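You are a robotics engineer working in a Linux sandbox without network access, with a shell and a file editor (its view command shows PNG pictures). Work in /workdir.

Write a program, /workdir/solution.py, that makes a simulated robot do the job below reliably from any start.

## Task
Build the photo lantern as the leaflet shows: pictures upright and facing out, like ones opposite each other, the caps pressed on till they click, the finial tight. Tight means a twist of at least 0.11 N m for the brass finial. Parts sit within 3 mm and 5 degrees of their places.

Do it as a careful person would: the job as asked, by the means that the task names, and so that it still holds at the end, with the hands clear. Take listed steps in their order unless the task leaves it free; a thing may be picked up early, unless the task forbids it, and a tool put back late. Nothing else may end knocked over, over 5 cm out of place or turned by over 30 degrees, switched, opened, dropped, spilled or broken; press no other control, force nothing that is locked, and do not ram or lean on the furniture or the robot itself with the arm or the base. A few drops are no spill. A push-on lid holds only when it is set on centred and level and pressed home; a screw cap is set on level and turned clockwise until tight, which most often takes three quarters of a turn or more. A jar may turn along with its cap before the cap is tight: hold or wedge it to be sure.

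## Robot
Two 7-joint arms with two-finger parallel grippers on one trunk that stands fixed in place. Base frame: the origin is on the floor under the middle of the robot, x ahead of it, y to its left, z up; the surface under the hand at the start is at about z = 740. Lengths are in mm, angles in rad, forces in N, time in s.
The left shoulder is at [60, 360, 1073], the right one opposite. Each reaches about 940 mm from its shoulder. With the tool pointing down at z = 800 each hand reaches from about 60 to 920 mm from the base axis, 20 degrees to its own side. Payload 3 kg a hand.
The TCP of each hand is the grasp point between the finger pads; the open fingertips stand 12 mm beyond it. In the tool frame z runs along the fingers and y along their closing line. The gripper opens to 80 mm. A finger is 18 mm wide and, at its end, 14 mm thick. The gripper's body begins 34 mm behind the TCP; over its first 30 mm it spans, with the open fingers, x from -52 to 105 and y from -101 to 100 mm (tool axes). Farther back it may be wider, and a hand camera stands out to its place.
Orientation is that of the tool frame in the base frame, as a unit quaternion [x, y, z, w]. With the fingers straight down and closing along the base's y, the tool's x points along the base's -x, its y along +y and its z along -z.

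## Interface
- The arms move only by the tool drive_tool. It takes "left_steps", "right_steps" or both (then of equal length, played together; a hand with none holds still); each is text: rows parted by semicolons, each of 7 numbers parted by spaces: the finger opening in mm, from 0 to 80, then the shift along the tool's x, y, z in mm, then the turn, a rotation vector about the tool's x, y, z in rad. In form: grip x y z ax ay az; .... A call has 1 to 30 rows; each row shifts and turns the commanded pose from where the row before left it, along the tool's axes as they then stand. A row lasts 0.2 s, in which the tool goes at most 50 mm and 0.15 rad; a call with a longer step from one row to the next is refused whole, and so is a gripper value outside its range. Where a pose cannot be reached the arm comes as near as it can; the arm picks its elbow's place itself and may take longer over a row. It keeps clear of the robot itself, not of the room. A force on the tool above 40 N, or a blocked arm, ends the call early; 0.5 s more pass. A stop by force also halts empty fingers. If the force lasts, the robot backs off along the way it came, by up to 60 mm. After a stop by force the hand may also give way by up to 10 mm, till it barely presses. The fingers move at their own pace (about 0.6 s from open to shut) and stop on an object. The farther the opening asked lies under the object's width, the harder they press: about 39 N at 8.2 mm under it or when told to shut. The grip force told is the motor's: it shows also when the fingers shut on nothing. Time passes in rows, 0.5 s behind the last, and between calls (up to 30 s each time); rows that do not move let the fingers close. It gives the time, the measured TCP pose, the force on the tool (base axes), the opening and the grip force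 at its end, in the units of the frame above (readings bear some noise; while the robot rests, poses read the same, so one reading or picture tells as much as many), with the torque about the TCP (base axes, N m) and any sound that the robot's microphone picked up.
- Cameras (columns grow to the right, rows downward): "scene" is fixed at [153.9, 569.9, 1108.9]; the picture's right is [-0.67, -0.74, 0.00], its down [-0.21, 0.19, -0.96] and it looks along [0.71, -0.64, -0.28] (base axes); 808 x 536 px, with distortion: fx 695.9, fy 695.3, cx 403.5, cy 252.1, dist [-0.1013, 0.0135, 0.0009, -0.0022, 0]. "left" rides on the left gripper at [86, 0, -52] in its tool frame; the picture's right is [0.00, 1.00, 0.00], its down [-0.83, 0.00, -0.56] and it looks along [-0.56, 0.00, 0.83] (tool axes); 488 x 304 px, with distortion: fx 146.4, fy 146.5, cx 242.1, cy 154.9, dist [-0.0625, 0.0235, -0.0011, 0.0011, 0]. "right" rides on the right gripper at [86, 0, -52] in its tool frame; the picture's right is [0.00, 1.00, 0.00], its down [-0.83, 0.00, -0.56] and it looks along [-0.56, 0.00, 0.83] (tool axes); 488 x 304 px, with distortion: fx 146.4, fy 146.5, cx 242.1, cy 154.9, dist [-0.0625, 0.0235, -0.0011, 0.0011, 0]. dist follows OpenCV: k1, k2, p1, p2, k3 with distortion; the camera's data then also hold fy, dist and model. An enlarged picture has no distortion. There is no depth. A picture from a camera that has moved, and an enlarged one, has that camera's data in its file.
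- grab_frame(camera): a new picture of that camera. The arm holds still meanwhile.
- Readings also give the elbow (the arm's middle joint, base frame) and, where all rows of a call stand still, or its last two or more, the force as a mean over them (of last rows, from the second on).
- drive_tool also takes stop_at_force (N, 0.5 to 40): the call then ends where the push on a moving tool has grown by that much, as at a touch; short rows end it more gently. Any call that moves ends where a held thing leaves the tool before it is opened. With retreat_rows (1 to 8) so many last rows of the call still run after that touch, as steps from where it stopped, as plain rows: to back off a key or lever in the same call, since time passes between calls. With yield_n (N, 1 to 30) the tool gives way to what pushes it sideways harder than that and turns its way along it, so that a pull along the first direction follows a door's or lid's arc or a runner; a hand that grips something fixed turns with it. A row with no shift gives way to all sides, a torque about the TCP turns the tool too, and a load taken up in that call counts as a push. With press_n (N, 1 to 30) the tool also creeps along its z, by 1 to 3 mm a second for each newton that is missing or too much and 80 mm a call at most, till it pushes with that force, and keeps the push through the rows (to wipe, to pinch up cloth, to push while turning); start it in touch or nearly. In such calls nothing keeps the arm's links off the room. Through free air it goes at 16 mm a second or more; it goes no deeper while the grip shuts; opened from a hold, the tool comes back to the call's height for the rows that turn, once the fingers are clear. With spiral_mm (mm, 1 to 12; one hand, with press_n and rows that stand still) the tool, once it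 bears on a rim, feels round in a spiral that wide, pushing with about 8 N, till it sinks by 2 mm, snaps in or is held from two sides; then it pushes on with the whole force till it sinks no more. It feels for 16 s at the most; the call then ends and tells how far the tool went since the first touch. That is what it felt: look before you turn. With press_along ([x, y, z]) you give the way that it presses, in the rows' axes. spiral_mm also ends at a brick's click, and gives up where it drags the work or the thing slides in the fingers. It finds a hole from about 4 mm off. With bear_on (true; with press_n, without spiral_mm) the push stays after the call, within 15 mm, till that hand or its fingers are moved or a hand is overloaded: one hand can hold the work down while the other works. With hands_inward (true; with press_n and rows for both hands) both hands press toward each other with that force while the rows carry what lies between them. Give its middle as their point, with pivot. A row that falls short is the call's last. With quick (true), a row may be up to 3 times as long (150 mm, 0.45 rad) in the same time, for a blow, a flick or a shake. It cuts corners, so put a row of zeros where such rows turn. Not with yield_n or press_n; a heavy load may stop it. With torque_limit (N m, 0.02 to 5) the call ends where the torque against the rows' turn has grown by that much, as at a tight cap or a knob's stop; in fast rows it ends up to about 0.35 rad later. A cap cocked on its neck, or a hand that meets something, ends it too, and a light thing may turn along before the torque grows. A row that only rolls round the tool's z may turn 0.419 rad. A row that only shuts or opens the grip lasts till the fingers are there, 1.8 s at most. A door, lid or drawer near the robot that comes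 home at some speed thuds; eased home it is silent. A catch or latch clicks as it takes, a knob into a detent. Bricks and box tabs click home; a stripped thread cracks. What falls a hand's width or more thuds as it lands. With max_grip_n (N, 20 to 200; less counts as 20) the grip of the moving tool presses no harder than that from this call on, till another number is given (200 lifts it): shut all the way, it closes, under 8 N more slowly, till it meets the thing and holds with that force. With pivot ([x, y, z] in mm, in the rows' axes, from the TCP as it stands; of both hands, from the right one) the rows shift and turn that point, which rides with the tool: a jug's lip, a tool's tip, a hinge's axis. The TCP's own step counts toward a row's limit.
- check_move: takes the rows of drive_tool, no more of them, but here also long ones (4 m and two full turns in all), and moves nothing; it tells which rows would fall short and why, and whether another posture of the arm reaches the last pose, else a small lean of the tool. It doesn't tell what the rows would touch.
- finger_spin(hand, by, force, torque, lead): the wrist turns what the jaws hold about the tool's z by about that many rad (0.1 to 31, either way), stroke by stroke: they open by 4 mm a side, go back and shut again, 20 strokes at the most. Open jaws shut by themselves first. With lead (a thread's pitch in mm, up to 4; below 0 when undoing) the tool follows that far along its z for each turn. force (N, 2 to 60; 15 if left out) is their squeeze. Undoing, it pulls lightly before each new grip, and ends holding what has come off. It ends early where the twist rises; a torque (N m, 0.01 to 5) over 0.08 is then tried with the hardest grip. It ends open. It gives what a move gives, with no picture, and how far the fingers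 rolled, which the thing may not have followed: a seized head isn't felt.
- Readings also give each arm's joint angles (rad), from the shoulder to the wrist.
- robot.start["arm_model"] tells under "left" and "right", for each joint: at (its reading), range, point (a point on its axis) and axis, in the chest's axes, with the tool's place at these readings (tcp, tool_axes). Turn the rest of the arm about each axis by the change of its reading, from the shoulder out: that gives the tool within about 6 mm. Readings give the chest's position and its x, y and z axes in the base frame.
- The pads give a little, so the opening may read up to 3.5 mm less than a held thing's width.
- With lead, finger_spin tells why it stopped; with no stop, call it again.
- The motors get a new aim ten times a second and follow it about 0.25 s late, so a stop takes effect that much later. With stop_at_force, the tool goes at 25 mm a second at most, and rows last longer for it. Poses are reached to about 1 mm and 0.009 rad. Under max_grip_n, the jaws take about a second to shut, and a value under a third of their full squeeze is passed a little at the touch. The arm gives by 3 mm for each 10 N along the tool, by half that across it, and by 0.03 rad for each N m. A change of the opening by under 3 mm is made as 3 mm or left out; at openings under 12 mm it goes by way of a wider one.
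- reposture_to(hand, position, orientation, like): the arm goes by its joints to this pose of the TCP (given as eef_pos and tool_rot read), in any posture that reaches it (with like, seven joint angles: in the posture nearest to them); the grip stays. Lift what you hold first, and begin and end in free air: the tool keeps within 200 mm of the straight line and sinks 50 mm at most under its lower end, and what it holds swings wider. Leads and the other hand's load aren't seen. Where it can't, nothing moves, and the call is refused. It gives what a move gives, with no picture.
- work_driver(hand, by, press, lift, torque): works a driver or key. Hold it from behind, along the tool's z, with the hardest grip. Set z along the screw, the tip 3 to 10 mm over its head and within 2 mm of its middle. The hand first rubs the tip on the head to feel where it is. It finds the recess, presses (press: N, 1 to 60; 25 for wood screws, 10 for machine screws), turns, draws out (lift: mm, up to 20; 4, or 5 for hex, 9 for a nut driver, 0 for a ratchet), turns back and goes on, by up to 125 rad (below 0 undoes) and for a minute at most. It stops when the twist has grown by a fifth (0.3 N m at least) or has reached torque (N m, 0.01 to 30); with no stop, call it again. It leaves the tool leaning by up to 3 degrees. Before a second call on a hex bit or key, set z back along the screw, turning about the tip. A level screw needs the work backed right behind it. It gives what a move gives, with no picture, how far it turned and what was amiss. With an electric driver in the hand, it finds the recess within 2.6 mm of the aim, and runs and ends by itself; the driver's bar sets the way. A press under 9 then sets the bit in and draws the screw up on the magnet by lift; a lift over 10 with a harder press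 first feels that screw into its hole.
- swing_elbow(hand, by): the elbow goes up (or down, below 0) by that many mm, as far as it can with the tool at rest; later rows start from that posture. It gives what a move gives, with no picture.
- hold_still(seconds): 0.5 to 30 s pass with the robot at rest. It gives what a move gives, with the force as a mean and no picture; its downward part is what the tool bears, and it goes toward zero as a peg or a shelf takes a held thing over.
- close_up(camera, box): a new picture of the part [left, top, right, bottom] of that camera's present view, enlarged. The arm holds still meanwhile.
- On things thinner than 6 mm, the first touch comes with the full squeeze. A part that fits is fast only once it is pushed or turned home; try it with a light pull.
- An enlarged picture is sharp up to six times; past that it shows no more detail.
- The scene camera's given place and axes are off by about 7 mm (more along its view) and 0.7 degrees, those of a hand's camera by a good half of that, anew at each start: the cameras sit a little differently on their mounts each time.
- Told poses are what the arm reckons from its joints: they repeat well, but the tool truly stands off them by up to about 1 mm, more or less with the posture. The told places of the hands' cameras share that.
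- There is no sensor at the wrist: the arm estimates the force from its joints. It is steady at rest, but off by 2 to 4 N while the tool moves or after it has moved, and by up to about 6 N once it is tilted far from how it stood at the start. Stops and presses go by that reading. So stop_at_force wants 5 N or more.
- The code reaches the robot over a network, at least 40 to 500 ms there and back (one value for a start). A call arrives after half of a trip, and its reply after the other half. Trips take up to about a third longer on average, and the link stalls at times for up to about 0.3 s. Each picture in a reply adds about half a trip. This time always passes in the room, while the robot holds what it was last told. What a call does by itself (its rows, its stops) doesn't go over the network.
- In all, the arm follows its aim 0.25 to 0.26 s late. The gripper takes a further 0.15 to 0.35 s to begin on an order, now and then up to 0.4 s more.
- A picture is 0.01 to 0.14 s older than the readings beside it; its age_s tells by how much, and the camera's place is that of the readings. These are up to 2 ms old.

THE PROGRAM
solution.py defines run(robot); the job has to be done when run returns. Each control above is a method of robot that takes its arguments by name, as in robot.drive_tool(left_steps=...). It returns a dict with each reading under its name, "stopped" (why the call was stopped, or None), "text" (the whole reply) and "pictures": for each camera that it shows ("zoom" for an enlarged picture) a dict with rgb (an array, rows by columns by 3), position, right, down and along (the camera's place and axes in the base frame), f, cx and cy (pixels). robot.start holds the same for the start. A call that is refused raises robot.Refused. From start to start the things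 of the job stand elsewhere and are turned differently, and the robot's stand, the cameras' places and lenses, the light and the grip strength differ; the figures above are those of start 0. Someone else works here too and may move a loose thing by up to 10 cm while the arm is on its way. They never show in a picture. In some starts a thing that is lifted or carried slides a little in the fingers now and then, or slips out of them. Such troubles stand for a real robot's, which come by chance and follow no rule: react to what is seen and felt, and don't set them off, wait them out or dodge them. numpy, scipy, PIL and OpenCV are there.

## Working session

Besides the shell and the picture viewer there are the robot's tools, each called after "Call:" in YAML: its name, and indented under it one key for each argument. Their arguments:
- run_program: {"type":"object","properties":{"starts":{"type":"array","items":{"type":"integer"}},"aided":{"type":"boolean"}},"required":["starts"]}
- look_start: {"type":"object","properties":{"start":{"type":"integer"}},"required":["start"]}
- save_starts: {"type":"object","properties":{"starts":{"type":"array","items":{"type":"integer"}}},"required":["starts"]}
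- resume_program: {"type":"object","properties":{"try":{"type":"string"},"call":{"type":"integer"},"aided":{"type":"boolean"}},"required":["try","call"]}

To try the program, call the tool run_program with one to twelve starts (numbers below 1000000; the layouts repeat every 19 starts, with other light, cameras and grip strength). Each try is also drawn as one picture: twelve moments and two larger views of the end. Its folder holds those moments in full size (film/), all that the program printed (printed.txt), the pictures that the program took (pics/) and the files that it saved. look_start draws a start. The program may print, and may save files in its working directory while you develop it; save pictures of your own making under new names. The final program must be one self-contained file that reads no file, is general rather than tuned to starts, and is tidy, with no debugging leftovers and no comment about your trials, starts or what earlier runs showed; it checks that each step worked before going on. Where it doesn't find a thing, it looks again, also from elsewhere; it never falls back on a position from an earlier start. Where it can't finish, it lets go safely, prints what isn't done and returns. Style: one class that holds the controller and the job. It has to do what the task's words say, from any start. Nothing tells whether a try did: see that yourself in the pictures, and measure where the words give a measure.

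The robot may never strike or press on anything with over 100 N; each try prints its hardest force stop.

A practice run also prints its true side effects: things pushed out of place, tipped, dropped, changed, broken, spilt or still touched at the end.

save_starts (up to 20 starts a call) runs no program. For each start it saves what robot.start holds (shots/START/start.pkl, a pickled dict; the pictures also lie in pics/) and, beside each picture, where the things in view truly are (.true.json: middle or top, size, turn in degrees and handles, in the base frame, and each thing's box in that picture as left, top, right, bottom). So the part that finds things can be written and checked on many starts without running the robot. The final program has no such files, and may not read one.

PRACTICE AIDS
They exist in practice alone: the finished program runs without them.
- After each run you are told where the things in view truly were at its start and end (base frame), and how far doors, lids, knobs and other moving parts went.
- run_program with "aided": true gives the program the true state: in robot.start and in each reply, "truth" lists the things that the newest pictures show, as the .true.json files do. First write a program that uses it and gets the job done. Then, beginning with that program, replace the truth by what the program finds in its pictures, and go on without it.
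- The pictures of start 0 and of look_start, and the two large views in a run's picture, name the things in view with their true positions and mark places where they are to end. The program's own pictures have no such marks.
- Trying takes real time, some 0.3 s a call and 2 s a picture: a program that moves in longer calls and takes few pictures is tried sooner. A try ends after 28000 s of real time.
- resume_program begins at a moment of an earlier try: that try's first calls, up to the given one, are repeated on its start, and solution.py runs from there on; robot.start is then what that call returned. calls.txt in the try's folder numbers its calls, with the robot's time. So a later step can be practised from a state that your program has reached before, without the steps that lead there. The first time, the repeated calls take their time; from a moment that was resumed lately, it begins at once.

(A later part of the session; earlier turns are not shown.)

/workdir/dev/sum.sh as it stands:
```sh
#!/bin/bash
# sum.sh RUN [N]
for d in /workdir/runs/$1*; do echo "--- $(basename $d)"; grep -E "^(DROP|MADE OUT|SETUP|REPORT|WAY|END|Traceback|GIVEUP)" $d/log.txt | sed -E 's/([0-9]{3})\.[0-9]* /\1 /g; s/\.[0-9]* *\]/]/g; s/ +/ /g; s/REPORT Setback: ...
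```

```bash
cd /workdir/dev; for s in 152 153 154 155 156; do ./sum.sh 049_start$s 75 | grep -v "^SETUP none" | cut -c1-135; done
```

```text
--- 049_start152
DROP post 4 of 10
the post has slipped out. #190
SAW post at [ 842 -121 797] #225 None
SAW post at [ 946 -100 748] #254 post [ 936 -102 755] lean 81 head -172 sup 0.58 fit48
DROP post 6 of 9
the post has slipped out. #266
the post is not in the lantern. #296
SAW post at [800 -25.61 805] #329 None
SAW post at [ 936 -102 755] #339 post [ 936 -101 755] lean 81 head -172 sup 0.57 fit54
SAW post at [740 -90. 748] #368 post [741 -88.24 749] lean 90 head 174 sup 0.74 fit54
DROP post 13 of 14
the post has slipped out. #419
the post is not in the lantern. #447
SAW post at [710 -18.53 805] #477 None
SAW post at [ 936 -101 755] #487 post [ 936 -102 755] lean 81 head -172 sup 0.55 fit67
SAW post at [741 -88.24 749] #497 post [745 -86.01 748] lean 90 head -10 sup 0.62 fit67
SAW post at [690 -98. 748] #524 post [ 689 -100 749] lean 90 head 138 sup 0.55 fit67
SETUP options slide:7 83/84/85 shift_lantern:13 84/84/84
SETUP slide post right at [ 900 -108 786 ] yaw 210 tilt -50 to [ 946 -119 755] turn -15
SAW post at [ 946 -119 755] #571 post [ 944 -114 754] lean 83 head 179 sup 0.61 fit68
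SAW post at [745 -86.01 748] #581 post [745 -85.84 748 ] lean 89 head -10 sup 0.62 fit68
SAW post at [ 689 -100 749] #591 post [ 689 -100 749] lean 90 head 138 sup 0.57 fit68
SETUP post right cost 70.7 yaw 179 tilt -40 at [ 900 -113 767] > yaw 120 tilt -40 at [ 620 -200 766] lean 83 None
the hand does not get down to the post. #600
SAW post at [ 944 -114 754] #635 post [ 945 -114 754] lean 83 head 179 sup 0.61 fit71
SAW post at [745 -85.84 748 ] #645 post [745 -85.85 749] lean 90 head -10 sup 0.68 fit71
SAW post at [ 689 -100 749] #655 post [ 689 -100 749] lean 90 head 138 sup 0.59 fit71
SETUP post right cost 78.6 yaw 179 tilt -40 at [ 901 -113 767] > yaw 120 tilt -40 at [ 620 -200 766] lean 83 None
SAW post at [ 643 -238 753] #687 post [ 642 -238 757] lean 79 head -57 sup 0.67 fit73
SETUP options slide:22 73/73/74 shift_lantern:14 75/77/77 relocate:5 77/79/157 push:2 91/157
SETUP lantern [ 0. 25. 0] []
WAY post [ 0. 25. 0]
SAW post at [745 -85.85 749] #728 post [745 -86.02 749] lean 90 head -10 sup 0.69 fit76
SAW post at [ 689 -100 749] #738 post [ 689 -100 749] lean 90 head -42 sup 0.56 fit76
SAW post at [ 642 -238 757] #748 post [ 642 -238 757] lean 79 head -57 sup 0.66 fit76
SETUP post right cost 73.9 yaw 200 tilt 0 at [782 -90.47 762] > yaw 0 tilt 0 at [640 140 762] lean 90 None
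SAW post at [673 123 750 ] #780 post [682 141 748] lean 90 head -179 sup 0.78 fit80
SETUP post left cost 36.3 yaw -42 tilt -5 at [670 -83. 753] > yaw -120 tilt -5 at [620 220 753] lean 90 None
the post is not where it was. #784
GIVEUP post
REPORT The lantern is built. #788
END real 2625 cpu 737
--- 049_start153
the post has slipped out. #196
SAW post at [856 -4.37 797] #233 post [856 -4.63 798 ] lean 0 head -70 sup 0.77 fit49
DROP post 5 of 11
the post has slipped out. #296
SAW post at [ 804 -112 748] #345 post [ 801 -110 749] lean 90 head 121 sup 0.79 fit60
DROP post 7 of 10
the post has slipped out. #357
the post is not in the lantern. #385
SAW post at [763 -12.67 805] #415 None
SAW post at [ 801 -110 749] #425 post [ 796 -113 749] lean 90 head 118 sup 0.65 fit66
SAW post at [ 832 -122 748] #454 None
SAW post at [ 838 -146 748] #487 post [ 834 -121 747] lean 90 head 101 sup 0.55 fit66
DROP post 7 of 11
the post has slipped out. #500
GIVEUP post
REPORT The lantern is built. #505
END real 803 cpu 135
--- 049_start154
DROP post 6 of 11
the post has slipped out. #185
SAW post at [ 824 -126 786] #235 post [ 809 -128 799] lean 0 head -173 sup 0.70 fit49
DROP post 5 of 18
the post has slipped out. #291
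SAW post at [ 823 -301 798] #322 post [ 822 -301 786 ] lean 0 head 132 sup 0.70 fit60
DROP post 8 of 18
the post has slipped out. #332
SAW post at [772 -74. 749] #382 post [773 -73.46 750] lean 90 head 162 sup 0.64 fit63
DROP post 11 of 14
the post has slipped out. #392
the post is not in the lantern. #421
GIVEUP post
REPORT The lantern is built. #424
END real 753 cpu 95
--- 049_start155
WAY post [-34.64 -20. 0]
SAW post at [ 852 -137 797] #266 post [ 852 -137 797] lean 0 head 48 sup 0.77 fit57
DROP post 4 of 15
the post has slipped out. #315
SAW post at [ 836 -191 797] #346 post [ 836 -192 798] lean 0 head -45 sup 0.74 fit67
DROP post 6 of 15
the post has slipped out. #357
SAW post at [ 810 -142 785] #406 post [ 803 -137 785] lean 0 head 107 sup 0.69 fit70
DROP post 9 of 13
the post has slipped out. #417
SAW post at [707 27.56 932] #451 None
SAW post at [740 -4. 785] #478 None
SAW post at [724 -28. 785] #510 None
SAW post at [ 864 -190 785] #520 None
SAW post at [713 21.9 831 ] #532 None
SAW post at [690 66. 785] #561 None
SAW post at [680 46. 785] #571 None
SAW post at [766 8. 785] #602 None
SAW post at [784 20. 785] #612 None
SAW post at [686 -2. 785] #686 None
SAW post at [682 -46. 748] #718 None
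SAW post at [702 -42. 748] #728 post [688 -59.37 768] lean 79 head 42 sup 0.54 fit80
SETUP post left cost 11.2 yaw -138 tilt -45 at [669 -76.48 767 ] > yaw 60 tilt 55 at [660 220 810] lean 179 None
SAW post at [661 223 786] #771 post [660 220 786] lean 0 head 86 sup 0.78 fit82
DROP dog 10 of 12
the dog has slipped out. #822
SAW dog at [711 46.59 929] #856 None
SAW dog at [698 142 741] #889 dog [700 137 741] lean 90 head -102 sup 0.80 fit111
SETUP options slide:30 20/21/21 shift_lantern:16 47/76/86 relocate:2 126/127
SETUP slide dog left at [676 142 759] yaw -15 tilt 30 to [634 161 741] turn -35
SAW dog at [634 161 741] #981 dog [639 162 741] lean 90 head -129 sup 0.80 fit138
SETUP dog left cost 38.2 yaw -129 tilt 5 at [639 162 754] > yaw -105 tilt 5 at [620 340 754] lean 90 None
SAW dog at [620 340 740] #1010 dog [620 341 741] lean 90 head -105 sup 0.78 fit140
SETUP dog left cost 6.2 yaw -105 tilt -45 at [616 324 756] > yaw 23 tilt 45 at [861 148 842] lean 90 rack
the rack is not where it was. #1084
the dog had to be set down. #1116
SAW dog at [621 340 741] #1153 dog [620 341 741] lean 90 head -105 sup 0.75 fit190
SETUP dog left cost 6.2 yaw -105 tilt -45 at [615 325 756] > yaw 21 tilt 45 at [859 141 843] lean 90 rack
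the rack is not where it was. #1226
the dog had to be set down. #1258
GIVEUP dog
REPORT The lantern is built. #1265
END real 3157 cpu 551
--- 049_start156
DROP post 5 of 14
the post has slipped out. #316
SAW post at [822 -72. 749] #366 post [821 -78.36 748] lean 90 head -76 sup 0.66 fit72
SETUP post right cost 62.9 yaw 99 tilt 20 at [818 -78.88 760] > yaw -30 tilt 20 at [700 140 764] lean 90 None
the post is not where it was. #370
SAW post at [821 -78.36 748] #400 post [821 -78.53 748] lean 90 head -76 sup 0.69 fit75
SETUP post right cost 64.8 yaw 99 tilt 20 at [813 -60.63 760 ] > yaw -30 tilt 20 at [700 140 764] lean 90 None
the post is not where it was. #404
SAW post at [821 -78.53 748] #434 post [821 -78.32 748] lean 90 head 104 sup 0.68 fit78
SETUP options relocate:2 70/150 shift_lantern:11 76/80/81 slide:12 84/86/90 push:1 157
SETUP clear roof left [ 706 -161 766] > [700 140 786]
SAW roof at [700 139 767] #465 roof [700 140 767] lean 0 head -66 sup 0.80 fit80
SETUP post right cost 60.0 yaw 101 tilt 10 at [818 -78.92 759] > yaw 150 tilt 10 at [ 700 -160 763] lean 90 None
the post is not where it was. #473
GIVEUP post
WAY hills [-19.05 11. 0]
DROP dog 9 of 13
the dog has slipped out. #542
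SAW dog at [775 153 791] #576 dog [823 127 754 ] lean 90 head -36 sup 0.76 fit93
SETUP options relocate:3 147/152/152 shift_lantern:8 155/156/157
SETUP clear hills left [758 209 791] > [758 315 832]
SAW hills at [759 315 792] #689 hills [757 315 791] lean 1 head 175 sup 0.83 fit110
SETUP options relocate:2 143/143 shift_lantern:8 146/147/148 slide:6 149/150/152
SETUP clear roof left [700 139 766] > [620 280 783]
SAW roof at [619 280 767 ] #715 roof [619 280 767] lean 0 head 83 sup 0.84 fit112
SETUP options shift_lantern:8 141/141/142 slide:6 147/147/149
SETUP lantern [-45. 0. 0] []
WAY post [-45. 0. 0]
SAW dog at [823 127 754 ] #770 dog [824 127 754] lean 90 head -36 sup 0.78 fit116
SETUP options slide:30 129/129/131 shift_lantern:12 140/142/144 push:6 143/144/145
SETUP slide dog left at [828 161 780] yaw -135 tilt -20 to [804 127 754] turn -15
SAW dog at [804 127 754] #812 dog [811 123 747] lean 94 head -43 sup 0.77 fit117
SETUP options slide:28 53/53/54 shift_lantern:12 70/72/79
SETUP slide dog left at [799 133 766] yaw -90 tilt 30 to [851 123 747] turn 15
SAW dog at [851 123 747] #854 dog [848 121 746] lean 94 head -37 sup 0.78 fit120
SETUP options slide:30 51/56/56 shift_lantern:16 71/75/80
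SETUP slide dog left at [851 118 764] yaw -30 tilt 20 to [858 103 746] turn 0
SAW dog at [858 103 746] #895 dog [859 105 745] lean 93 head -38 sup 0.79 fit121
SETUP options slide:30 139/141/141 shift_lantern:16 151/155/155
SETUP slide dog left at [853 148 766] yaw 15 tilt 20 to [821 91.74 745] turn -35
SAW dog at [821 91.74 741 ] #937 dog [833 92.52 741 ] lean 90 head -62 sup 0.78 fit122
SETUP options shift_lantern:16 69/73/79 slide:19 140/143/144
SETUP lantern [-22.5 -38.97 0] ['cap', 'cap']
SETUP clear cap left [634 1.51 747] > [640 160 757]
SAW cap at [639 159 747] #965 cap [640 159 748] lean 0 head 150 sup 0.76 fit124
no dog stands ready to be taken. #965
SAW dog at [833 92.52 741 ] #996 dog [833 92.21 741 ] lean 90 head -62 sup 0.72 fit125
SETUP options shift_lantern:16 142/143/145 slide:16 144/144/145
SETUP lantern [-12.5 -21.65 0] []
WAY post [-12.5 -21.65 0]
SAW dog at [833 92.21 741 ] #1048 dog [833 92.39 741 ] lean 90 head -62 sup 0.74 fit128
SETUP options shift_lantern:20 73/141/144 slide:30 131/134/135 push:1 142
SETUP lantern [ -0. -100 0] ['cap']
SETUP clear cap right [649 -77.93 747] > [ 620 -200 757]
SAW cap at [ 619 -200 747] #1078 cap [ 620 -199 747] lean 1 head 176 sup 0.76 fit130
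SETUP options shift_lantern:20 68/140/140 slide:30 131/134/135 push:1 142
SETUP lantern [ -0. -100 0] []
WAY post [ -0. -100 0]
SAW dog at [833 92.39 741 ] #1124 dog [833 92.36 741 ] lean 90 head -62 sup 0.73 fit133
SETUP dog left cost 43.9 yaw -62 tilt 15 at [833 92.36 756] > yaw -105 tilt 15 at [700 200 756] lean 90 None
SAW dog at [700 200 741] #1155 dog [700 200 741 ] lean 90 head -106 sup 0.66 fit135
SETUP dog left cost 6.7 yaw -106 tilt -50 at [696 184 756] > yaw 7 tilt 40 at [860 204 808] lean 90 rack
SAW dog at [875 207 791] #1218 dog [875 207 791] lean 0 head 174 sup 0.76 fit140
```

```bash
cd /workdir/dev; ls; wc -l p*.py; cat sum.sh; cat around.sh
```

```text
__pycache__
around.sh
bak
bak2
bak3
bak4
bak5
build.py
ed.py
fits.py
job.py
kin.py
layouts.pkl
lib.py
lk.py
mont.py
off.py
p1_geo.py
p2_shapes.py
p3_fit.py
p4_find.py
p5_job.py
p5_old.py
rec.py
sum.sh
sv.py
t4.py
top.py
undef.py
virt.py
wrap.py
   210 p1_geo.py
   122 p2_shapes.py
   159 p3_fit.py
   194 p4_find.py
  1665 p5_job.py
   973 p5_old.py
  3323 total
#!/bin/bash
# sum.sh RUN [N]
for d in /workdir/runs/$1*; do echo "--- $(basename $d)"; grep -E "^(DROP|MADE OUT|SETUP|REPORT|WAY|END|Traceback|GIVEUP)" $d/log.txt | sed -E 's/([0-9]{3})\.[0-9]* /\1 /g; s/\.[0-9]* *\]/]/g; s/ +/ /g; s/REPORT Setback: //; s/MADE OUT/SAW/; s/ str [0-9]+ bend [0-9]+//g; s/ face \[[^]]*\]//; s/ \([0-9]+s\)//; s/ [0-9]+s$//; s/\| call /#/; s/call /#/' | cut -c1-170 | head -${2:-40}; done
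#!/bin/bash
# around.sh RUN PATTERN BEFORE AFTER [COUNT]
grep -v "    aim" $(ls -d /workdir/runs/$1* | head -1)/log.txt | grep -v "base?" | sed -E "s/\{'stops so far[^}]*\}//; s/ Mz[-0-9.]+//; s/the force on the tool changed by as much.*/TOUCH/; s/ +/ /g" | grep -m ${5:-1} -B$3 -A$4 -E "$2" | cut -c1-${W:-200}
```

```bash
cd /workdir/dev; sed -n 1,520p p5_job.py
```

```text
# ---------------------------------------------------------------- the job

GENTLE, FIRM = 20, 200


def part(count, seats, entry, height, width, folds, yaws=(0,), spots=((0, 0, 0),), spare=14, tilt=50, score=0.6,
         rest=2.3, waist=None, topple=5, skew=90, squeeze=FIRM):
    """A kind of part.

    entry, rest: how far over its seat it first meets the lantern, and at most comes to rest.
    height, spots, yaws, tilt: where and how it is held; waist, skew: where, and how far askew, once it has fallen.
    folds: into how many like turns it falls. topple: from what lean it drops back on its foot.
    """
    return Record(**locals())


SIDES = [upright(0, 0, DECK, k * 90 * DEG) @ pose((-ROD, 0, 0)) for k in range(4)]
PANE = dict(entry=POST_TOP - DECK, height=84.5, width=2.4, folds=1, yaws=(90, -90), spare=10, score=0.55,
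            spots=[(0, 0, 0), (0, -18, 0), (0, 18, 0)], waist=43)
KIT = {
    "base": part(1, [], 0, POST_TOP + 13, 5, 1, yaws=range(0, 360, 30), tilt=15, score=0.4),
    "rack": part(1, [], 0, 0, 0, 2),
    "light": part(1, [pose((0, 0, DECK))], 7.3, 20.5, 37.8, 24, waist=13, topple=55, squeeze=GENTLE),
    "tube": part(1, [pose((0, 0, DECK))], 7.3, 62, 56, 24, score=0.4, waist=55, topple=10, squeeze=GENTLE),
    "post": part(4, [pose((*at, POCKET_FLOOR)) for at in CORNERS], ROD_TOP - POCKET_FLOOR, 86, 18, 4, score=0.9,
                 waist=72, topple=3, skew=30),
    "dog": part(2, SIDES, **PANE),
    "hills": part(2, SIDES, **PANE),
    "frame": part(1, [pose((0, 0, POST_TOP))], ROD_TOP - POST_TOP, 6.5, 25, 4, yaws=(90, -90),
                  spots=[(45.5, 0, 0), (45.5, 0, 6.5)]),
    "cap": part(4, [pose((*at, FRAME_TOP)) for at in CORNERS], ROD_TOP - FRAME_TOP, 14.5, 14.8, 24, rest=3.0,
                waist=9, topple=15),
    "roof": part(1, [pose((0, 0, FRAME_TOP - 7))], 7, 43.5, 21.6, 4, yaws=range(0, 90, 15), waist=41,
                 topple=50, skew=0),
    "finial": part(1, [pose((0, 0, NECK_TOP))], 8.2, 13.5, 24, 24, tilt=0, rest=7.2, waist=8, topple=38),
}
STEPS = ("light", "tube", "post", "dog", "hills", "frame", "cap", "roof", "finial")
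PANES = ("dog", "hills")
TWO_ENDED = ("post", "tube")
HANDLES = ("frame", "post", *PANES, "cap", "base")
HOLDERS = {"rack": PANES, "board": ("post",)}
SLOTS = [upright(x, y, 0, yaw) for x in (-45, 45) for y in (-56, 56) for yaw in (0, math.pi)]
OUTLOOKS = ((620, 190, 0), (660, 260, 0), (570, 130, 0), (800, 130, 90))
UPPER_ARM, FOREARM, FULL_STRETCH, WRIST_RADIUS = 326.6, 392.8, 712.0, 57.0
TABLE_EDGE, WALL = 550.0, -485.0
AWKWARD, OUT_OF_REACH = 12.0, 1000.0
MOUNT_SPREAD = np.array([4, 4, 6, 0.005, 0.005, 0.005])
SCENE_SPREAD = np.array([16, 16, 16, 0.012, 0.012, 0.012])
POSE_SPREAD = np.array([0.3, 0.3, 0.3, 0.0007, 0.0007, 0.0007])
AIM_SCATTER = np.diag([0.4, 0.4, 0.4, 0.003, 0.003, 0.003]) ** 2
STILL = np.zeros(6)
first = operator.itemgetter(0)
Setback = RuntimeError


def item(kind, T):
    """A thing on the bench. Once built in, seat is its pose on the base and fast tells that it needs no more;
    a doubtful one needs a close look."""
    return Record(kind=kind, T=T, seat=None, fast=False, doubtful=False)


def make_plan(cost, hand, thing, take, put, grip):
    """How a thing is moved.

    take, grip: the tool's pose on it, as it stands and as it is counted once held; put: the tool's pose at the goal.
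    host, seat, entry: what it goes into, where, and how deep; origin: where it is set down otherwise.
    """
    kit = KIT[thing.kind]
    return Record(cost=cost, hand=hand, thing=thing, take=inv(thing.T) @ take, put=put, grip=grip, hold=inv(grip),
                  host=None, seat=None, entry=kit.entry, origin=thing.T, edgewise=False,
                  opening=kit.width + kit.spare, widths=(max(kit.width - 5, 0.5), kit.width + 2))


def middle_of(thing):
    return place(thing.T, MIDDLES[thing.kind])


def slid(pivot, shift, turn, share=1.0):
    """A move along the bench: a turn about the pivot and a shift, or some share of both."""
    return upright(*(pivot + share * shift), share * turn) @ pose(np.negative(pivot))


def has_fallen(thing):
    """Whether a thing has to be set up before it can be built in."""
    return bool(KIT[thing.kind].waist) and lean_of(thing.T) > (8 if thing.kind in PANES else 25) * DEG


@contextlib.contextmanager
def supposing(things, poses):
    """For a while, count some things as having other poses."""
    before = [thing.T for thing in things]
    for thing, T in zip(things, poses):
        thing.T = T
    yield
    for thing, T in zip(things, before):
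        thing.T = T


class LanternBuilder:
    """Finds the kit, then takes one part after the other, lines it up by eye and seats it by feel."""

    def __init__(self, robot):
        self.robot = robot
        self.state = dict(robot.start)
        self.lenses = {name: dict(picture, rgb=None, size=np.array(picture["rgb"].shape[1::-1]))
                       for name, picture in robot.start["pictures"].items()}
        self.mounts = {name: np.zeros(6) for name in self.lenses}
        self.scene_helps = False
        self.hands = []
        for name, side in (("left", 1), ("right", -1)):
            shoulder = np.add(robot.start["chest position"], robot.start["arm_model"][name]["point"][1])
            self.hands.append(Record(name=name, side=side, shoulder=shoulder, grip=80.0, load=None, hold=None,
                                     plan=None, calibrated=False))
            self.forget_aim(self.hands[-1])
        self.table = 740.0
        self.things, self.underlays = [], []
        self.base = self.handled = None
        self.greys = {}
        self.drawn = set()
        self.failed = []
        self.remedies = []
        self.heard = ""

    # ------------------------------------------------------------ moving

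    def call(self, control, **arguments):
        try:
            reply = getattr(self.robot, control)(**arguments)
        except self.robot.Refused as refusal:
            raise Setback(f"{control} was refused: {refusal}") from refusal
        self.state.update(reply)
        self.heard += str(reply.get("heard", ""))
        for hand in self.hands:
            if hand.load:
                hand.load.T = self.tool(hand) @ hand.hold
        return reply

    def read(self, hand, name):
        return self.state[f"{hand.name}_{name}"]

    def tool(self, hand):
        return pose(self.read(hand, "eef_pos"), Rotation.from_quat(self.read(hand, "tool_rot")).as_rotvec())

    def forget_aim(self, hand):
        hand.aim, hand.doubt = self.tool(hand), AIM_SCATTER.copy()

    def note_aim(self, hand, aim):
        """The joints stop in small steps round the commanded pose: a Kalman filter keeps track of the latter."""
        carry = np.eye(6)
        carry[:3, 3:] = np.cross(np.eye(3), aim[:3, 3] - hand.aim[:3, 3]).T
        doubt = carry @ hand.doubt @ carry.T + 0.01 * AIM_SCATTER
        T = self.tool(hand)
        miss = np.r_[T[:3, 3] - aim[:3, 3], turn_of(T @ inv(aim))]
        if miss @ np.linalg.solve(doubt + AIM_SCATTER, miss) > 45:
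            return self.forget_aim(hand)
        gain = doubt @ np.linalg.inv(doubt + AIM_SCATTER)
        fix = gain @ miss
        hand.aim, hand.doubt = pose(aim[:3, 3] + fix[:3], fix[3:]) @ pose(-aim[:3, 3]) @ aim, doubt - gain @ doubt

    def grips(self, plan):
        """Whether the fingers stand as wide as they do on the plan's thing."""
        return plan.widths[0] < self.read(plan.hand, "width") < plan.widths[1]

    def move(self, hand, control, /, **arguments):
        """A call that moves a hand; gives why it was stopped, or None."""
        reply = self.call(control, **arguments)
        stopped = reply["stopped"] or ("the arm touched something" if " leant on " in reply["text"] else None)
        if stopped:
            self.forget_aim(hand)
        if hand.load and not self.grips(hand.plan):
            hand.load, hand.plan.thing.doubtful = None, True
            if hand.plan.host is self.base and self.off_seat(hand.plan, hand.plan.thing.T)[0] < 40:
                self.leave_in_seat(hand.plan)
            raise Setback(f"the {hand.plan.thing.kind} has slipped out")
        return stopped

    def drive(self, hand, rows, **options):
        """Play rows; gives why they were stopped, or None."""
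        for start in range(0, len(rows), 30):
            some = rows[start:start + 30]
            text = ";".join(" ".join(f"{v:.6f}" for v in (hand.grip, *row)) for row in some)
            stopped = self.move(hand, "drive_tool", **{hand.name + "_steps": text}, **options)
            if stopped:
                return stopped
            if "press_n" in options:
                self.forget_aim(hand)
            elif np.any(some):
                self.note_aim(hand, functools.reduce(np.matmul, [pose(row[:3], row[3:]) for row in some], hand.aim))
        return None

    @staticmethod
    def rows_to(hand, path, step):
        """Rows that lead straight from pose to pose, at most step mm each."""
        T, rows = hand.aim, []
        for goal in path:
            distance, angle = gap(T, goal)
            n = max(1, math.ceil(distance / step), math.ceil(angle / 0.14))
            shift, turn = (goal[:3, 3] - T[:3, 3]) / n, turn_of(inv(T) @ goal) / n
            for _ in range(n):
                rows.append((*(shift @ T[:3, :3]), *turn))
                T = pose(shift) @ T @ pose(turn=turn)
        return rows

    def go(self, hand, path, step=45.0, **options):
        return self.drive(hand, self.rows_to(hand, path, step) + [STILL] * (0 if options else 2), **options)

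    def set_grip(self, hand, opening, squeeze=FIRM):
        hand.grip = min(80.0, opening)
        self.drive(hand, [STILL] * 2, max_grip_n=squeeze)

    def press(self, hand, force, rows, **options):
        """Push straight down with this force through some rows."""
        down = [float(v) for v in -UP @ self.tool(hand)[:3, :3]]
        self.drive(hand, rows, press_n=force, press_along=down, **options)

    @staticmethod
    def stretch(hand, T):
        """How far the wrist has to be from the shoulder for this tool pose."""
        away = T[:3, 3] - 207 * T[:3, 2] - hand.shoulder
        along = away @ T[:3, 2]
        return math.hypot(along, np.linalg.norm(away - along * T[:3, 2]) - 88)

    @staticmethod
    def forearm(hand, T, hub=None):
        """The forearm's axes (along, to its left, above it) at a tool pose, with the elbow up."""
        fingers, away = T[:3, 2], T[:3, 3] - 207 * T[:3, 2] - hand.shoulder
        away = away - 88 * unit(away - (away @ fingers) * fingers) if hub is None else hub - hand.shoulder
        length = np.linalg.norm(away)
        corner = np.clip((length ** 2 + FOREARM ** 2 - UPPER_ARM ** 2) / (2 * length * FOREARM), -1, 1)
        pitch = math.asin(away[2] / length) - math.acos(corner) - 12 * DEG
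        return (upright(0, 0, 0, math.atan2(away[1], away[0])) @ pose(turn=(0, -pitch, 0)))[:3, :3].T

    def bend(self, hand, T):
        """How far the tool has to point above the forearm's line; 0 if it points below."""
        along, _, above = self.forearm(hand, T) @ T[:3, 2]
        return math.acos(min(along, 1.0)) if above > 0 else 0.0

    def wrist(self, hand, T):
        """The middles of balls that cover the wrist, whose hub stands out to the right, and the forearm's end."""
        joint, hub = T[:3, 3] - 207 * T[:3, 2], None
        for _ in range(2):
            axes = self.forearm(hand, T, hub)
            _, left, above = axes @ T[:3, 2]
            aside = unit(np.array([0, above, -left]) @ axes) * (-1 if above > abs(left) else 1)
            hub = joint - 88 * np.cross(aside, T[:3, 2])
        return np.vstack([joint, hub + np.array([(0, 0), (40, 0), (80, 0), (65, -70), (30, -140)]) @ (aside, axes[0])])

    @staticmethod
    def twist(hand, T):
        """The tool's heading, and how far that is from the middle of the last joint's range."""
        away = T[:3, 3] - hand.shoulder
        middle = math.atan2(away[1], away[0]) - hand.side * 45 * DEG
        off = wrap(math.atan2(-T[0, 1], T[1, 1]) - middle)
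        return middle + off, off

    def drawn_in(self, hand, T, limit=FULL_STRETCH - 12):
        """The pose, drawn toward the shoulder as far as the arm's length and the leaflet ask, and off the wall."""
        back = pose((*(5 * unit(hand.shoulder[:2] - T[:2, 3])), 0))
        for _ in range(60):
            if self.stretch(hand, T) < limit and self.nearness(T, hand.grip, self.all_of("leaflet")) > 12:
                break
            T = back @ T
        rightmost = min(self.wrist(hand, T)[:, 1].min() + 10 - WRIST_RADIUS,
                        place(T, hand_corners(hand.grip))[:, 1].min() - 15)
        return pose((0, max(WALL - rightmost, 0), 0)) @ T

    def lifted(self, hand, T):
        """The pose, raised till the hand and its load pass over everything on the bench."""
        points = hand_corners(hand.grip)
        if hand.load:
            points = np.vstack([points, place(hand.hold, SKINS[hand.load.kind])])
        tops = [place(thing.T, SKINS[thing.kind])[:, 2].max() for thing in self.lying_about() if thing.kind != "leaflet"]
        lowest = min(place(T, points)[:, 2].min(), self.wrist(hand, T)[:, 2].min() - WRIST_RADIUS)
        return raised(T, max(0.0, max(tops + [self.table + ROD_TOP]) + 18 - lowest))

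    def posture(self, hand, T):
        """The joint angles that give a tool pose with the elbow up and the forearm rolled no more than need be."""
        def miss(angles):
            U = pose(model["tcp"], Rotation.from_matrix(np.transpose(model["tool_axes"])).as_rotvec())
            for point, axis, turn in list(zip(model["point"], model["axis"], angles - model["at"]))[::-1]:
                U = pose(point, np.multiply(axis, turn)) @ pose(np.negative(point)) @ U
            return np.r_[U[:3, 3] + chest - T[:3, 3], 300 * turn_of(inv(U) @ T), 20 * angles[2], 3 * angles[4]]

        model, chest = self.robot.start["arm_model"][hand.name], self.robot.start["chest position"]
        heading = math.atan2(*(T[:3, 3] - hand.shoulder)[1::-1])
        limits = np.transpose(model["range"]) + [[0.05], [-0.05]]
        rough = (-hand.side * heading, 0.5, 0, 1.7, 0, 1.0, hand.side * (self.twist(hand, T)[0] - heading))
        return least_squares(miss, np.clip(rough, *limits), bounds=limits, xtol=1e-3).x

    def swing_to(self, hand, T):
        """Go to a pose by the joints, so that the elbow does not drift toward the wall."""
        stopped = self.move(hand, "reposture_to", hand=hand.name, position=T[:3, 3].tolist(),
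                            orientation=Rotation.from_matrix(T[:3, :3]).as_quat().tolist(),
                            like=self.posture(hand, T).tolist())
        if stopped:
            raise Setback(f"stopped on the way: {stopped}")
        self.note_aim(hand, T)

    def travel(self, hand, goal):
        """Up, and across to just over goal, turning the way that the last joint allows."""
        ends = [self.lifted(hand, T) for T in (hand.aim, goal)]
        if gap(hand.aim, ends[0])[0] > 1 and self.go(hand, [self.drawn_in(hand, ends[0], FULL_STRETCH)]):
            raise Setback("the hand does not get up")
        if abs(self.read(hand, "width") - hand.grip) > 2 and not hand.load:
            self.set_grip(hand, hand.grip)
        yaws = [self.twist(hand, T)[0] for T in ends]
        before, after = (pose(turn=(0, 0, -yaw))[:3, :3] @ T[:3, :3] for yaw, T in zip(yaws, ends))
        swing = Rotation.from_matrix(before.T @ after).as_rotvec()
        sweep = abs(yaws[1] - yaws[0]) * max(np.linalg.norm(T[:2, 2]) for T in ends) + np.linalg.norm(swing)
        n = 1 + int(max(gap(*ends)[0] / 180, sweep / 0.45, abs(yaws[1] - yaws[0])))
        for s in np.arange(1, n) / n:
            T = upright(*(ends[0][:3, 3] * (1 - s) + ends[1][:3, 3] * s), yaws[0] * (1 - s) + yaws[1] * s)
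            T[:3, :3] = T[:3, :3] @ before @ pose(turn=swing * s)[:3, :3]
            self.swing_to(hand, self.drawn_in(hand, self.lifted(hand, T)))
        self.swing_to(hand, self.drawn_in(hand, ends[1], FULL_STRETCH - 3))

    def park(self, hand):
        rest = tool_pose((470, 330, self.table + 500) if hand.side > 0 else (600, -320, self.table + 400))
        if gap(self.tool(hand), rest)[0] > 20:
            self.travel(hand, rest)

    def other(self, hand):
        return self.hands[hand is self.hands[0]]

    def nearest_hand(self, at):
        return min(self.hands, key=lambda hand: math.dist(at, hand.shoulder))

    # ------------------------------------------------------------ looking

    def lying_about(self):
        return [thing for thing in self.things if all(thing is not hand.load for hand in self.hands)]

    def snap(self, camera, points, margin=10.0):
        """An enlarged picture that takes in these points."""
        lens = self.lenses[camera]
        hand = next((hand for hand in self.hands if hand.name == camera), None)
        if hand:
            told = self.tool(hand) @ CAMERA_MOUNT
        else:
            told = pose(lens["position"])
            told[:3, :3] = np.array([lens[k] for k in ("right", "down", "along")]).T
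        error = pose(self.mounts[camera][:3], self.mounts[camera][3:])
        local = place(inv(told @ error), np.reshape(points, (-1, 3)))
        depth = np.maximum(local[:, 2:], 20.0)
        ray = np.clip(local[:, :2] / depth, -1.7, 1.7)
        r2 = (ray ** 2).sum(axis=1, keepdims=True)
        pixels = (lens["cx"], lens["cy"]) + lens["f"] * ray * (1 + lens["dist"][0] * r2 + lens["dist"][1] * r2 ** 2)
        border = lens["f"] * margin / depth
        low, high = (np.clip(p, 0, lens["size"]) for p in ((pixels - border).min(axis=0), (pixels + border).max(axis=0)))
        half = lens["size"] / 2 * np.clip(((high - low) / lens["size"]).max(), 1 / 6, 0.62)
        middle = np.clip((low + high) / 2, half, lens["size"] - half)
        picture = self.call("close_up", camera=camera, box=[int(v) for v in (*(middle - half), *(middle + half))])
        view = make_view(picture["pictures"]["zoom"], camera, self.read(hand, "eef_pos") if hand else None)
        view.T = view.told @ error
        view.opening = self.read(hand, "width") if hand else None
        view.hands = [(hand_shape(self.read(h, "width"), h is hand), self.tool(h)) for h in self.hands]
        return view

    def snap_thing(self, camera, thing, margin=10.0):
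        return self.snap(camera, place(thing.T, SKINS[thing.kind][::5]), margin)

    def sight(self, view, thing, moves):
        """A thing as it should show in a view, with whatever may stand in its way."""
        eye, middle = view.T[:3, 3], thing.T[:3, 3]
        line = eye + np.outer(np.linspace(0, 1, 25), middle - eye)
        others = [(SHAPES[other.kind], other.T) for other in self.things if other is not thing
                  and np.linalg.norm(line - other.T[:3, 3], axis=1).min() < 190 and other.kind != "leaflet"]
        return sighting(view, SHAPES[thing.kind], thing.T, moves, others + view.hands)

    def shift_thing(self, thing, T):
        """Note a thing's new pose; what is built on the base goes along with it."""
        if thing is self.base:
            for other in self.things:
                if other.seat is not None:
                    other.T = T @ inv(thing.T) @ other.T
        thing.T = T

    def locate(self, thing, views, reach, turn=0.12, rise=0.0, lean=0.0, slack=0.4, **scoring):
        """Fit a thing's pose to views, looking so far round its present one; gives the pose and its support."""
        spans = {0: (reach, reach / 8), 1: (reach, reach / 8)}
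        leans = lean_of(thing.T) > 25 * DEG
        if KIT[thing.kind].folds <= 4 or leans:
            spans[5] = (turn, turn / 4)
        if rise > 2:
            spans[2] = (rise, rise / 4)
        frame = pose(middle_of(thing)) if leans else thing.T
        values = {"thing": np.zeros(6)}
        sightings = [self.sight(view, thing, [("thing", frame, 1)]) for view in views]
        vote(sightings, values, "thing", spans, 1.5 * reach + 30 * turn)
        sway = max(lean, 0.03 * (thing.kind in PANES and not leans))
        spread = [reach, reach, max(rise, 0.3), lean, sway, turn if 5 in spans else 0]
        radii = (6, 4, 2.5, 1.5, 1.2) if lean else (2.5, 1.5, 1.0, 0.7)
        refine(sightings, values, {"thing": np.array(spread)}, radii, slack)
        self.judge(sightings, values)
        return moved(sightings[0], values), support_of(sightings, **scoring)

    def judge(self, sightings, values):
        return support_of(sightings)

    def survey(self, attempt, masked):
        """Colour plans of the bench from both sides, by the hands that are free, without the masked things."""
        free = [hand for hand in self.hands if not hand.load]
        masked = [*masked, *(hand.load for hand in self.hands if hand.load)]
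        x, y, yaw = OUTLOOKS[attempt]
        plans = []
        for side in (1, -1):
            hand = max(free, key=lambda hand: hand.side * side)
            self.park(self.other(hand))
            hand.grip = 80.0
            across = side * y if hand.side == side else side * 40
            spot = tool_pose((x, across, self.table + 290), -side * yaw * DEG, (0 if yaw else 12) * DEG)
            self.travel(hand, self.drawn_in(hand, spot))
            views = [self.snap(hand.name, [(ahead, across + aside, self.table + 20)], 135)
                     for ahead in (650, 880) for aside in (-250, 0, 230)]
            plans.append(colour_plan(views, self.table, masked))
            self.greys[hand.name] = plans[-1].grey
        return plans

    def pin_down(self, thing, views):
        """The best fit round a rough pose, begun anew from beside it while the support is poor."""
        rough, best = thing.T, (thing.T, -1.0)
        for yaw in (0, 30, -30) if thing.kind == "post" else (0,):
            for x, y in ((0, 0), (6, 0), (-6, 0), (0, 6), (0, -6)):
                thing.T = rough @ upright(x, y, 0, yaw * DEG)
                fit = self.locate(thing, views, 8, 0.2)
                if fit[1] > best[1] + 0.08:
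                    best = fit
                if best[1] > 0.72 or thing.kind in ("cap", "finial"):
                    return best
        return best

    def find(self, kind, plans, count):
        """Add up to count things of a kind, at the best places in the plans that nothing else takes."""
        views = [view for plan in plans for view in plan.views]
        found = []
        for score, T in propose(plans, kind, count + 6):
            thing = item(kind, T)
            if score > KIT[kind].score and not self.taken(thing, found):
                thing.T, support = self.pin_down(thing, views)
                thing.merit = score + support * (kind not in ("cap", "finial"))
                if (support > 0.5 or kind != "frame") and not self.taken(thing, found):
                    found.append(thing)
        self.things += sorted(found, key=lambda thing: -thing.merit)[:count]

    def over_base(self, at):
        return np.abs(place(inv(self.base.T), at)[:2]).max() < 64

    def behind_leaflet(self, T):
        spots = [place(inv(leaflet.T), T[:3, 3]) for leaflet in self.all_of("leaflet")]
        return any(x > -10 and abs(y) < 285 for x, y, _ in spots)

    def taken(self, thing, more):
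        """Whether a thing's place is within another one, or behind the leaflet."""
        for other in self.loose("base", *STEPS) + self.built() + more:
            size = np.abs(SKINS[other.kind][:, :2]).max(axis=0) * (2 if other.kind == thing.kind else 1) + 6
            away = np.abs(place(inv(other.T), thing.T[:3, 3])[:2])
            away = away if KIT[other.kind].folds <= 4 else np.linalg.norm(away)
            if (away < size).all() and math.dist(middle_of(other)[:2], thing.T[:2, 3]) < np.linalg.norm(size) + 20:
                return True
        return self.behind_leaflet(thing.T)

    def find_base(self):
        """Look for the base where it was, then round about or all over the bench; gives the plans that show it."""
        base = self.base or item("base", np.eye(4))
        known = base.T
        spent = [thing for thing in self.loose(*STEPS) if not has_fallen(thing) and not self.over_base(middle_of(thing))]
        self.things = [thing for thing in self.things if all(thing is not other for other in spent)]
        for attempt in range(3):
            plans = self.survey(attempt, [])
            views = [view for plan in plans for view in plan.views]
            if self.base:
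                near = [T for _, T in propose(plans, "base", 12) if math.dist(T[:2, 3], known[:2, 3]) < 130]
                places = [known] + [upright(*T[:3, 3], yaw_of(known) + yaw * DEG)
                                    for T in near + [known] for yaw in (0, 12, -12, 24, -24, 36, -36, 45)]
            else:
                places = [T for score, T in propose(plans, "base", 4) if score > KIT["base"].score]
            best = (known, 0.5)
            for T in places:
                if best[1] < 0.8 or not self.base:
                    self.shift_thing(base, T)
                    best = max(best, self.locate(base, views, 8), key=lambda fit: fit[1])
            self.shift_thing(base, best[0])
            if best[1] > 0.5:
                self.things += [] if self.base else [base]
                self.base = base
                return plans
        raise Setback("the base is not to be seen")

    def find_leaflet(self, plans):
        places = [T for _, T in propose(plans, "leaflet", 6) if T[0, 3] > self.base.T[0, 3] + 50]
        if places and not self.all_of("leaflet"):
            self.things.append(item("leaflet", places[0] @ pose(turn=(0, LEAFLET_LEAN, 0))))

    def take_stock(self):
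        """Find the base and every part that is still loose."""
        known = [thing for thing in self.loose(*STEPS) if not thing.doubtful and lean_of(thing.T) < 0.06]
        anew = not self.all_of(*STEPS)
        plans = self.find_base()
        if self.built():
            masked = self.built() + [hand.load for hand in self.hands if hand.load]
            plans = [colour_plan(plan.views, self.table, masked) for plan in plans]
        for attempt in (1, 2, None) if anew else (None,):
            for kind in ("frame", "roof", "tube", "light", "dog", "hills", "post", "finial", "cap"):
                if self.missing(kind):
                    self.find(kind, plans, self.missing(kind))
            if attempt is None or not any(self.missing(kind) for kind in STEPS):
                break
            plans = self.survey(attempt, [])
        for thing in self.loose(*STEPS):
            thing.doubtful = not anew and not any(
                other.kind == thing.kind and np.linalg.norm(other.T[:3, 3] - thing.T[:3, 3]) < 6 for other in known)
        self.note_holders([view for plan in plans for view in plan.views])

    def note_holders(self, views):
        """The rack, the board and the frame's strips lie under their parts, or else where these were."""
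        self.underlays = self.underlays or [item("frame", frame.T) for frame in self.loose("frame")]
        panes, posts = self.loose(*PANES), [thing for thing in self.loose("post") if not thing.doubtful]
        if len(posts) == 4 or not self.all_of("board"):
            self.things = [thing for thing in self.things if thing.kind != "board"]
            self.things += [item("board", upright(*post.T[:3, 3], yaw_of(post.T))) for post in posts]
```

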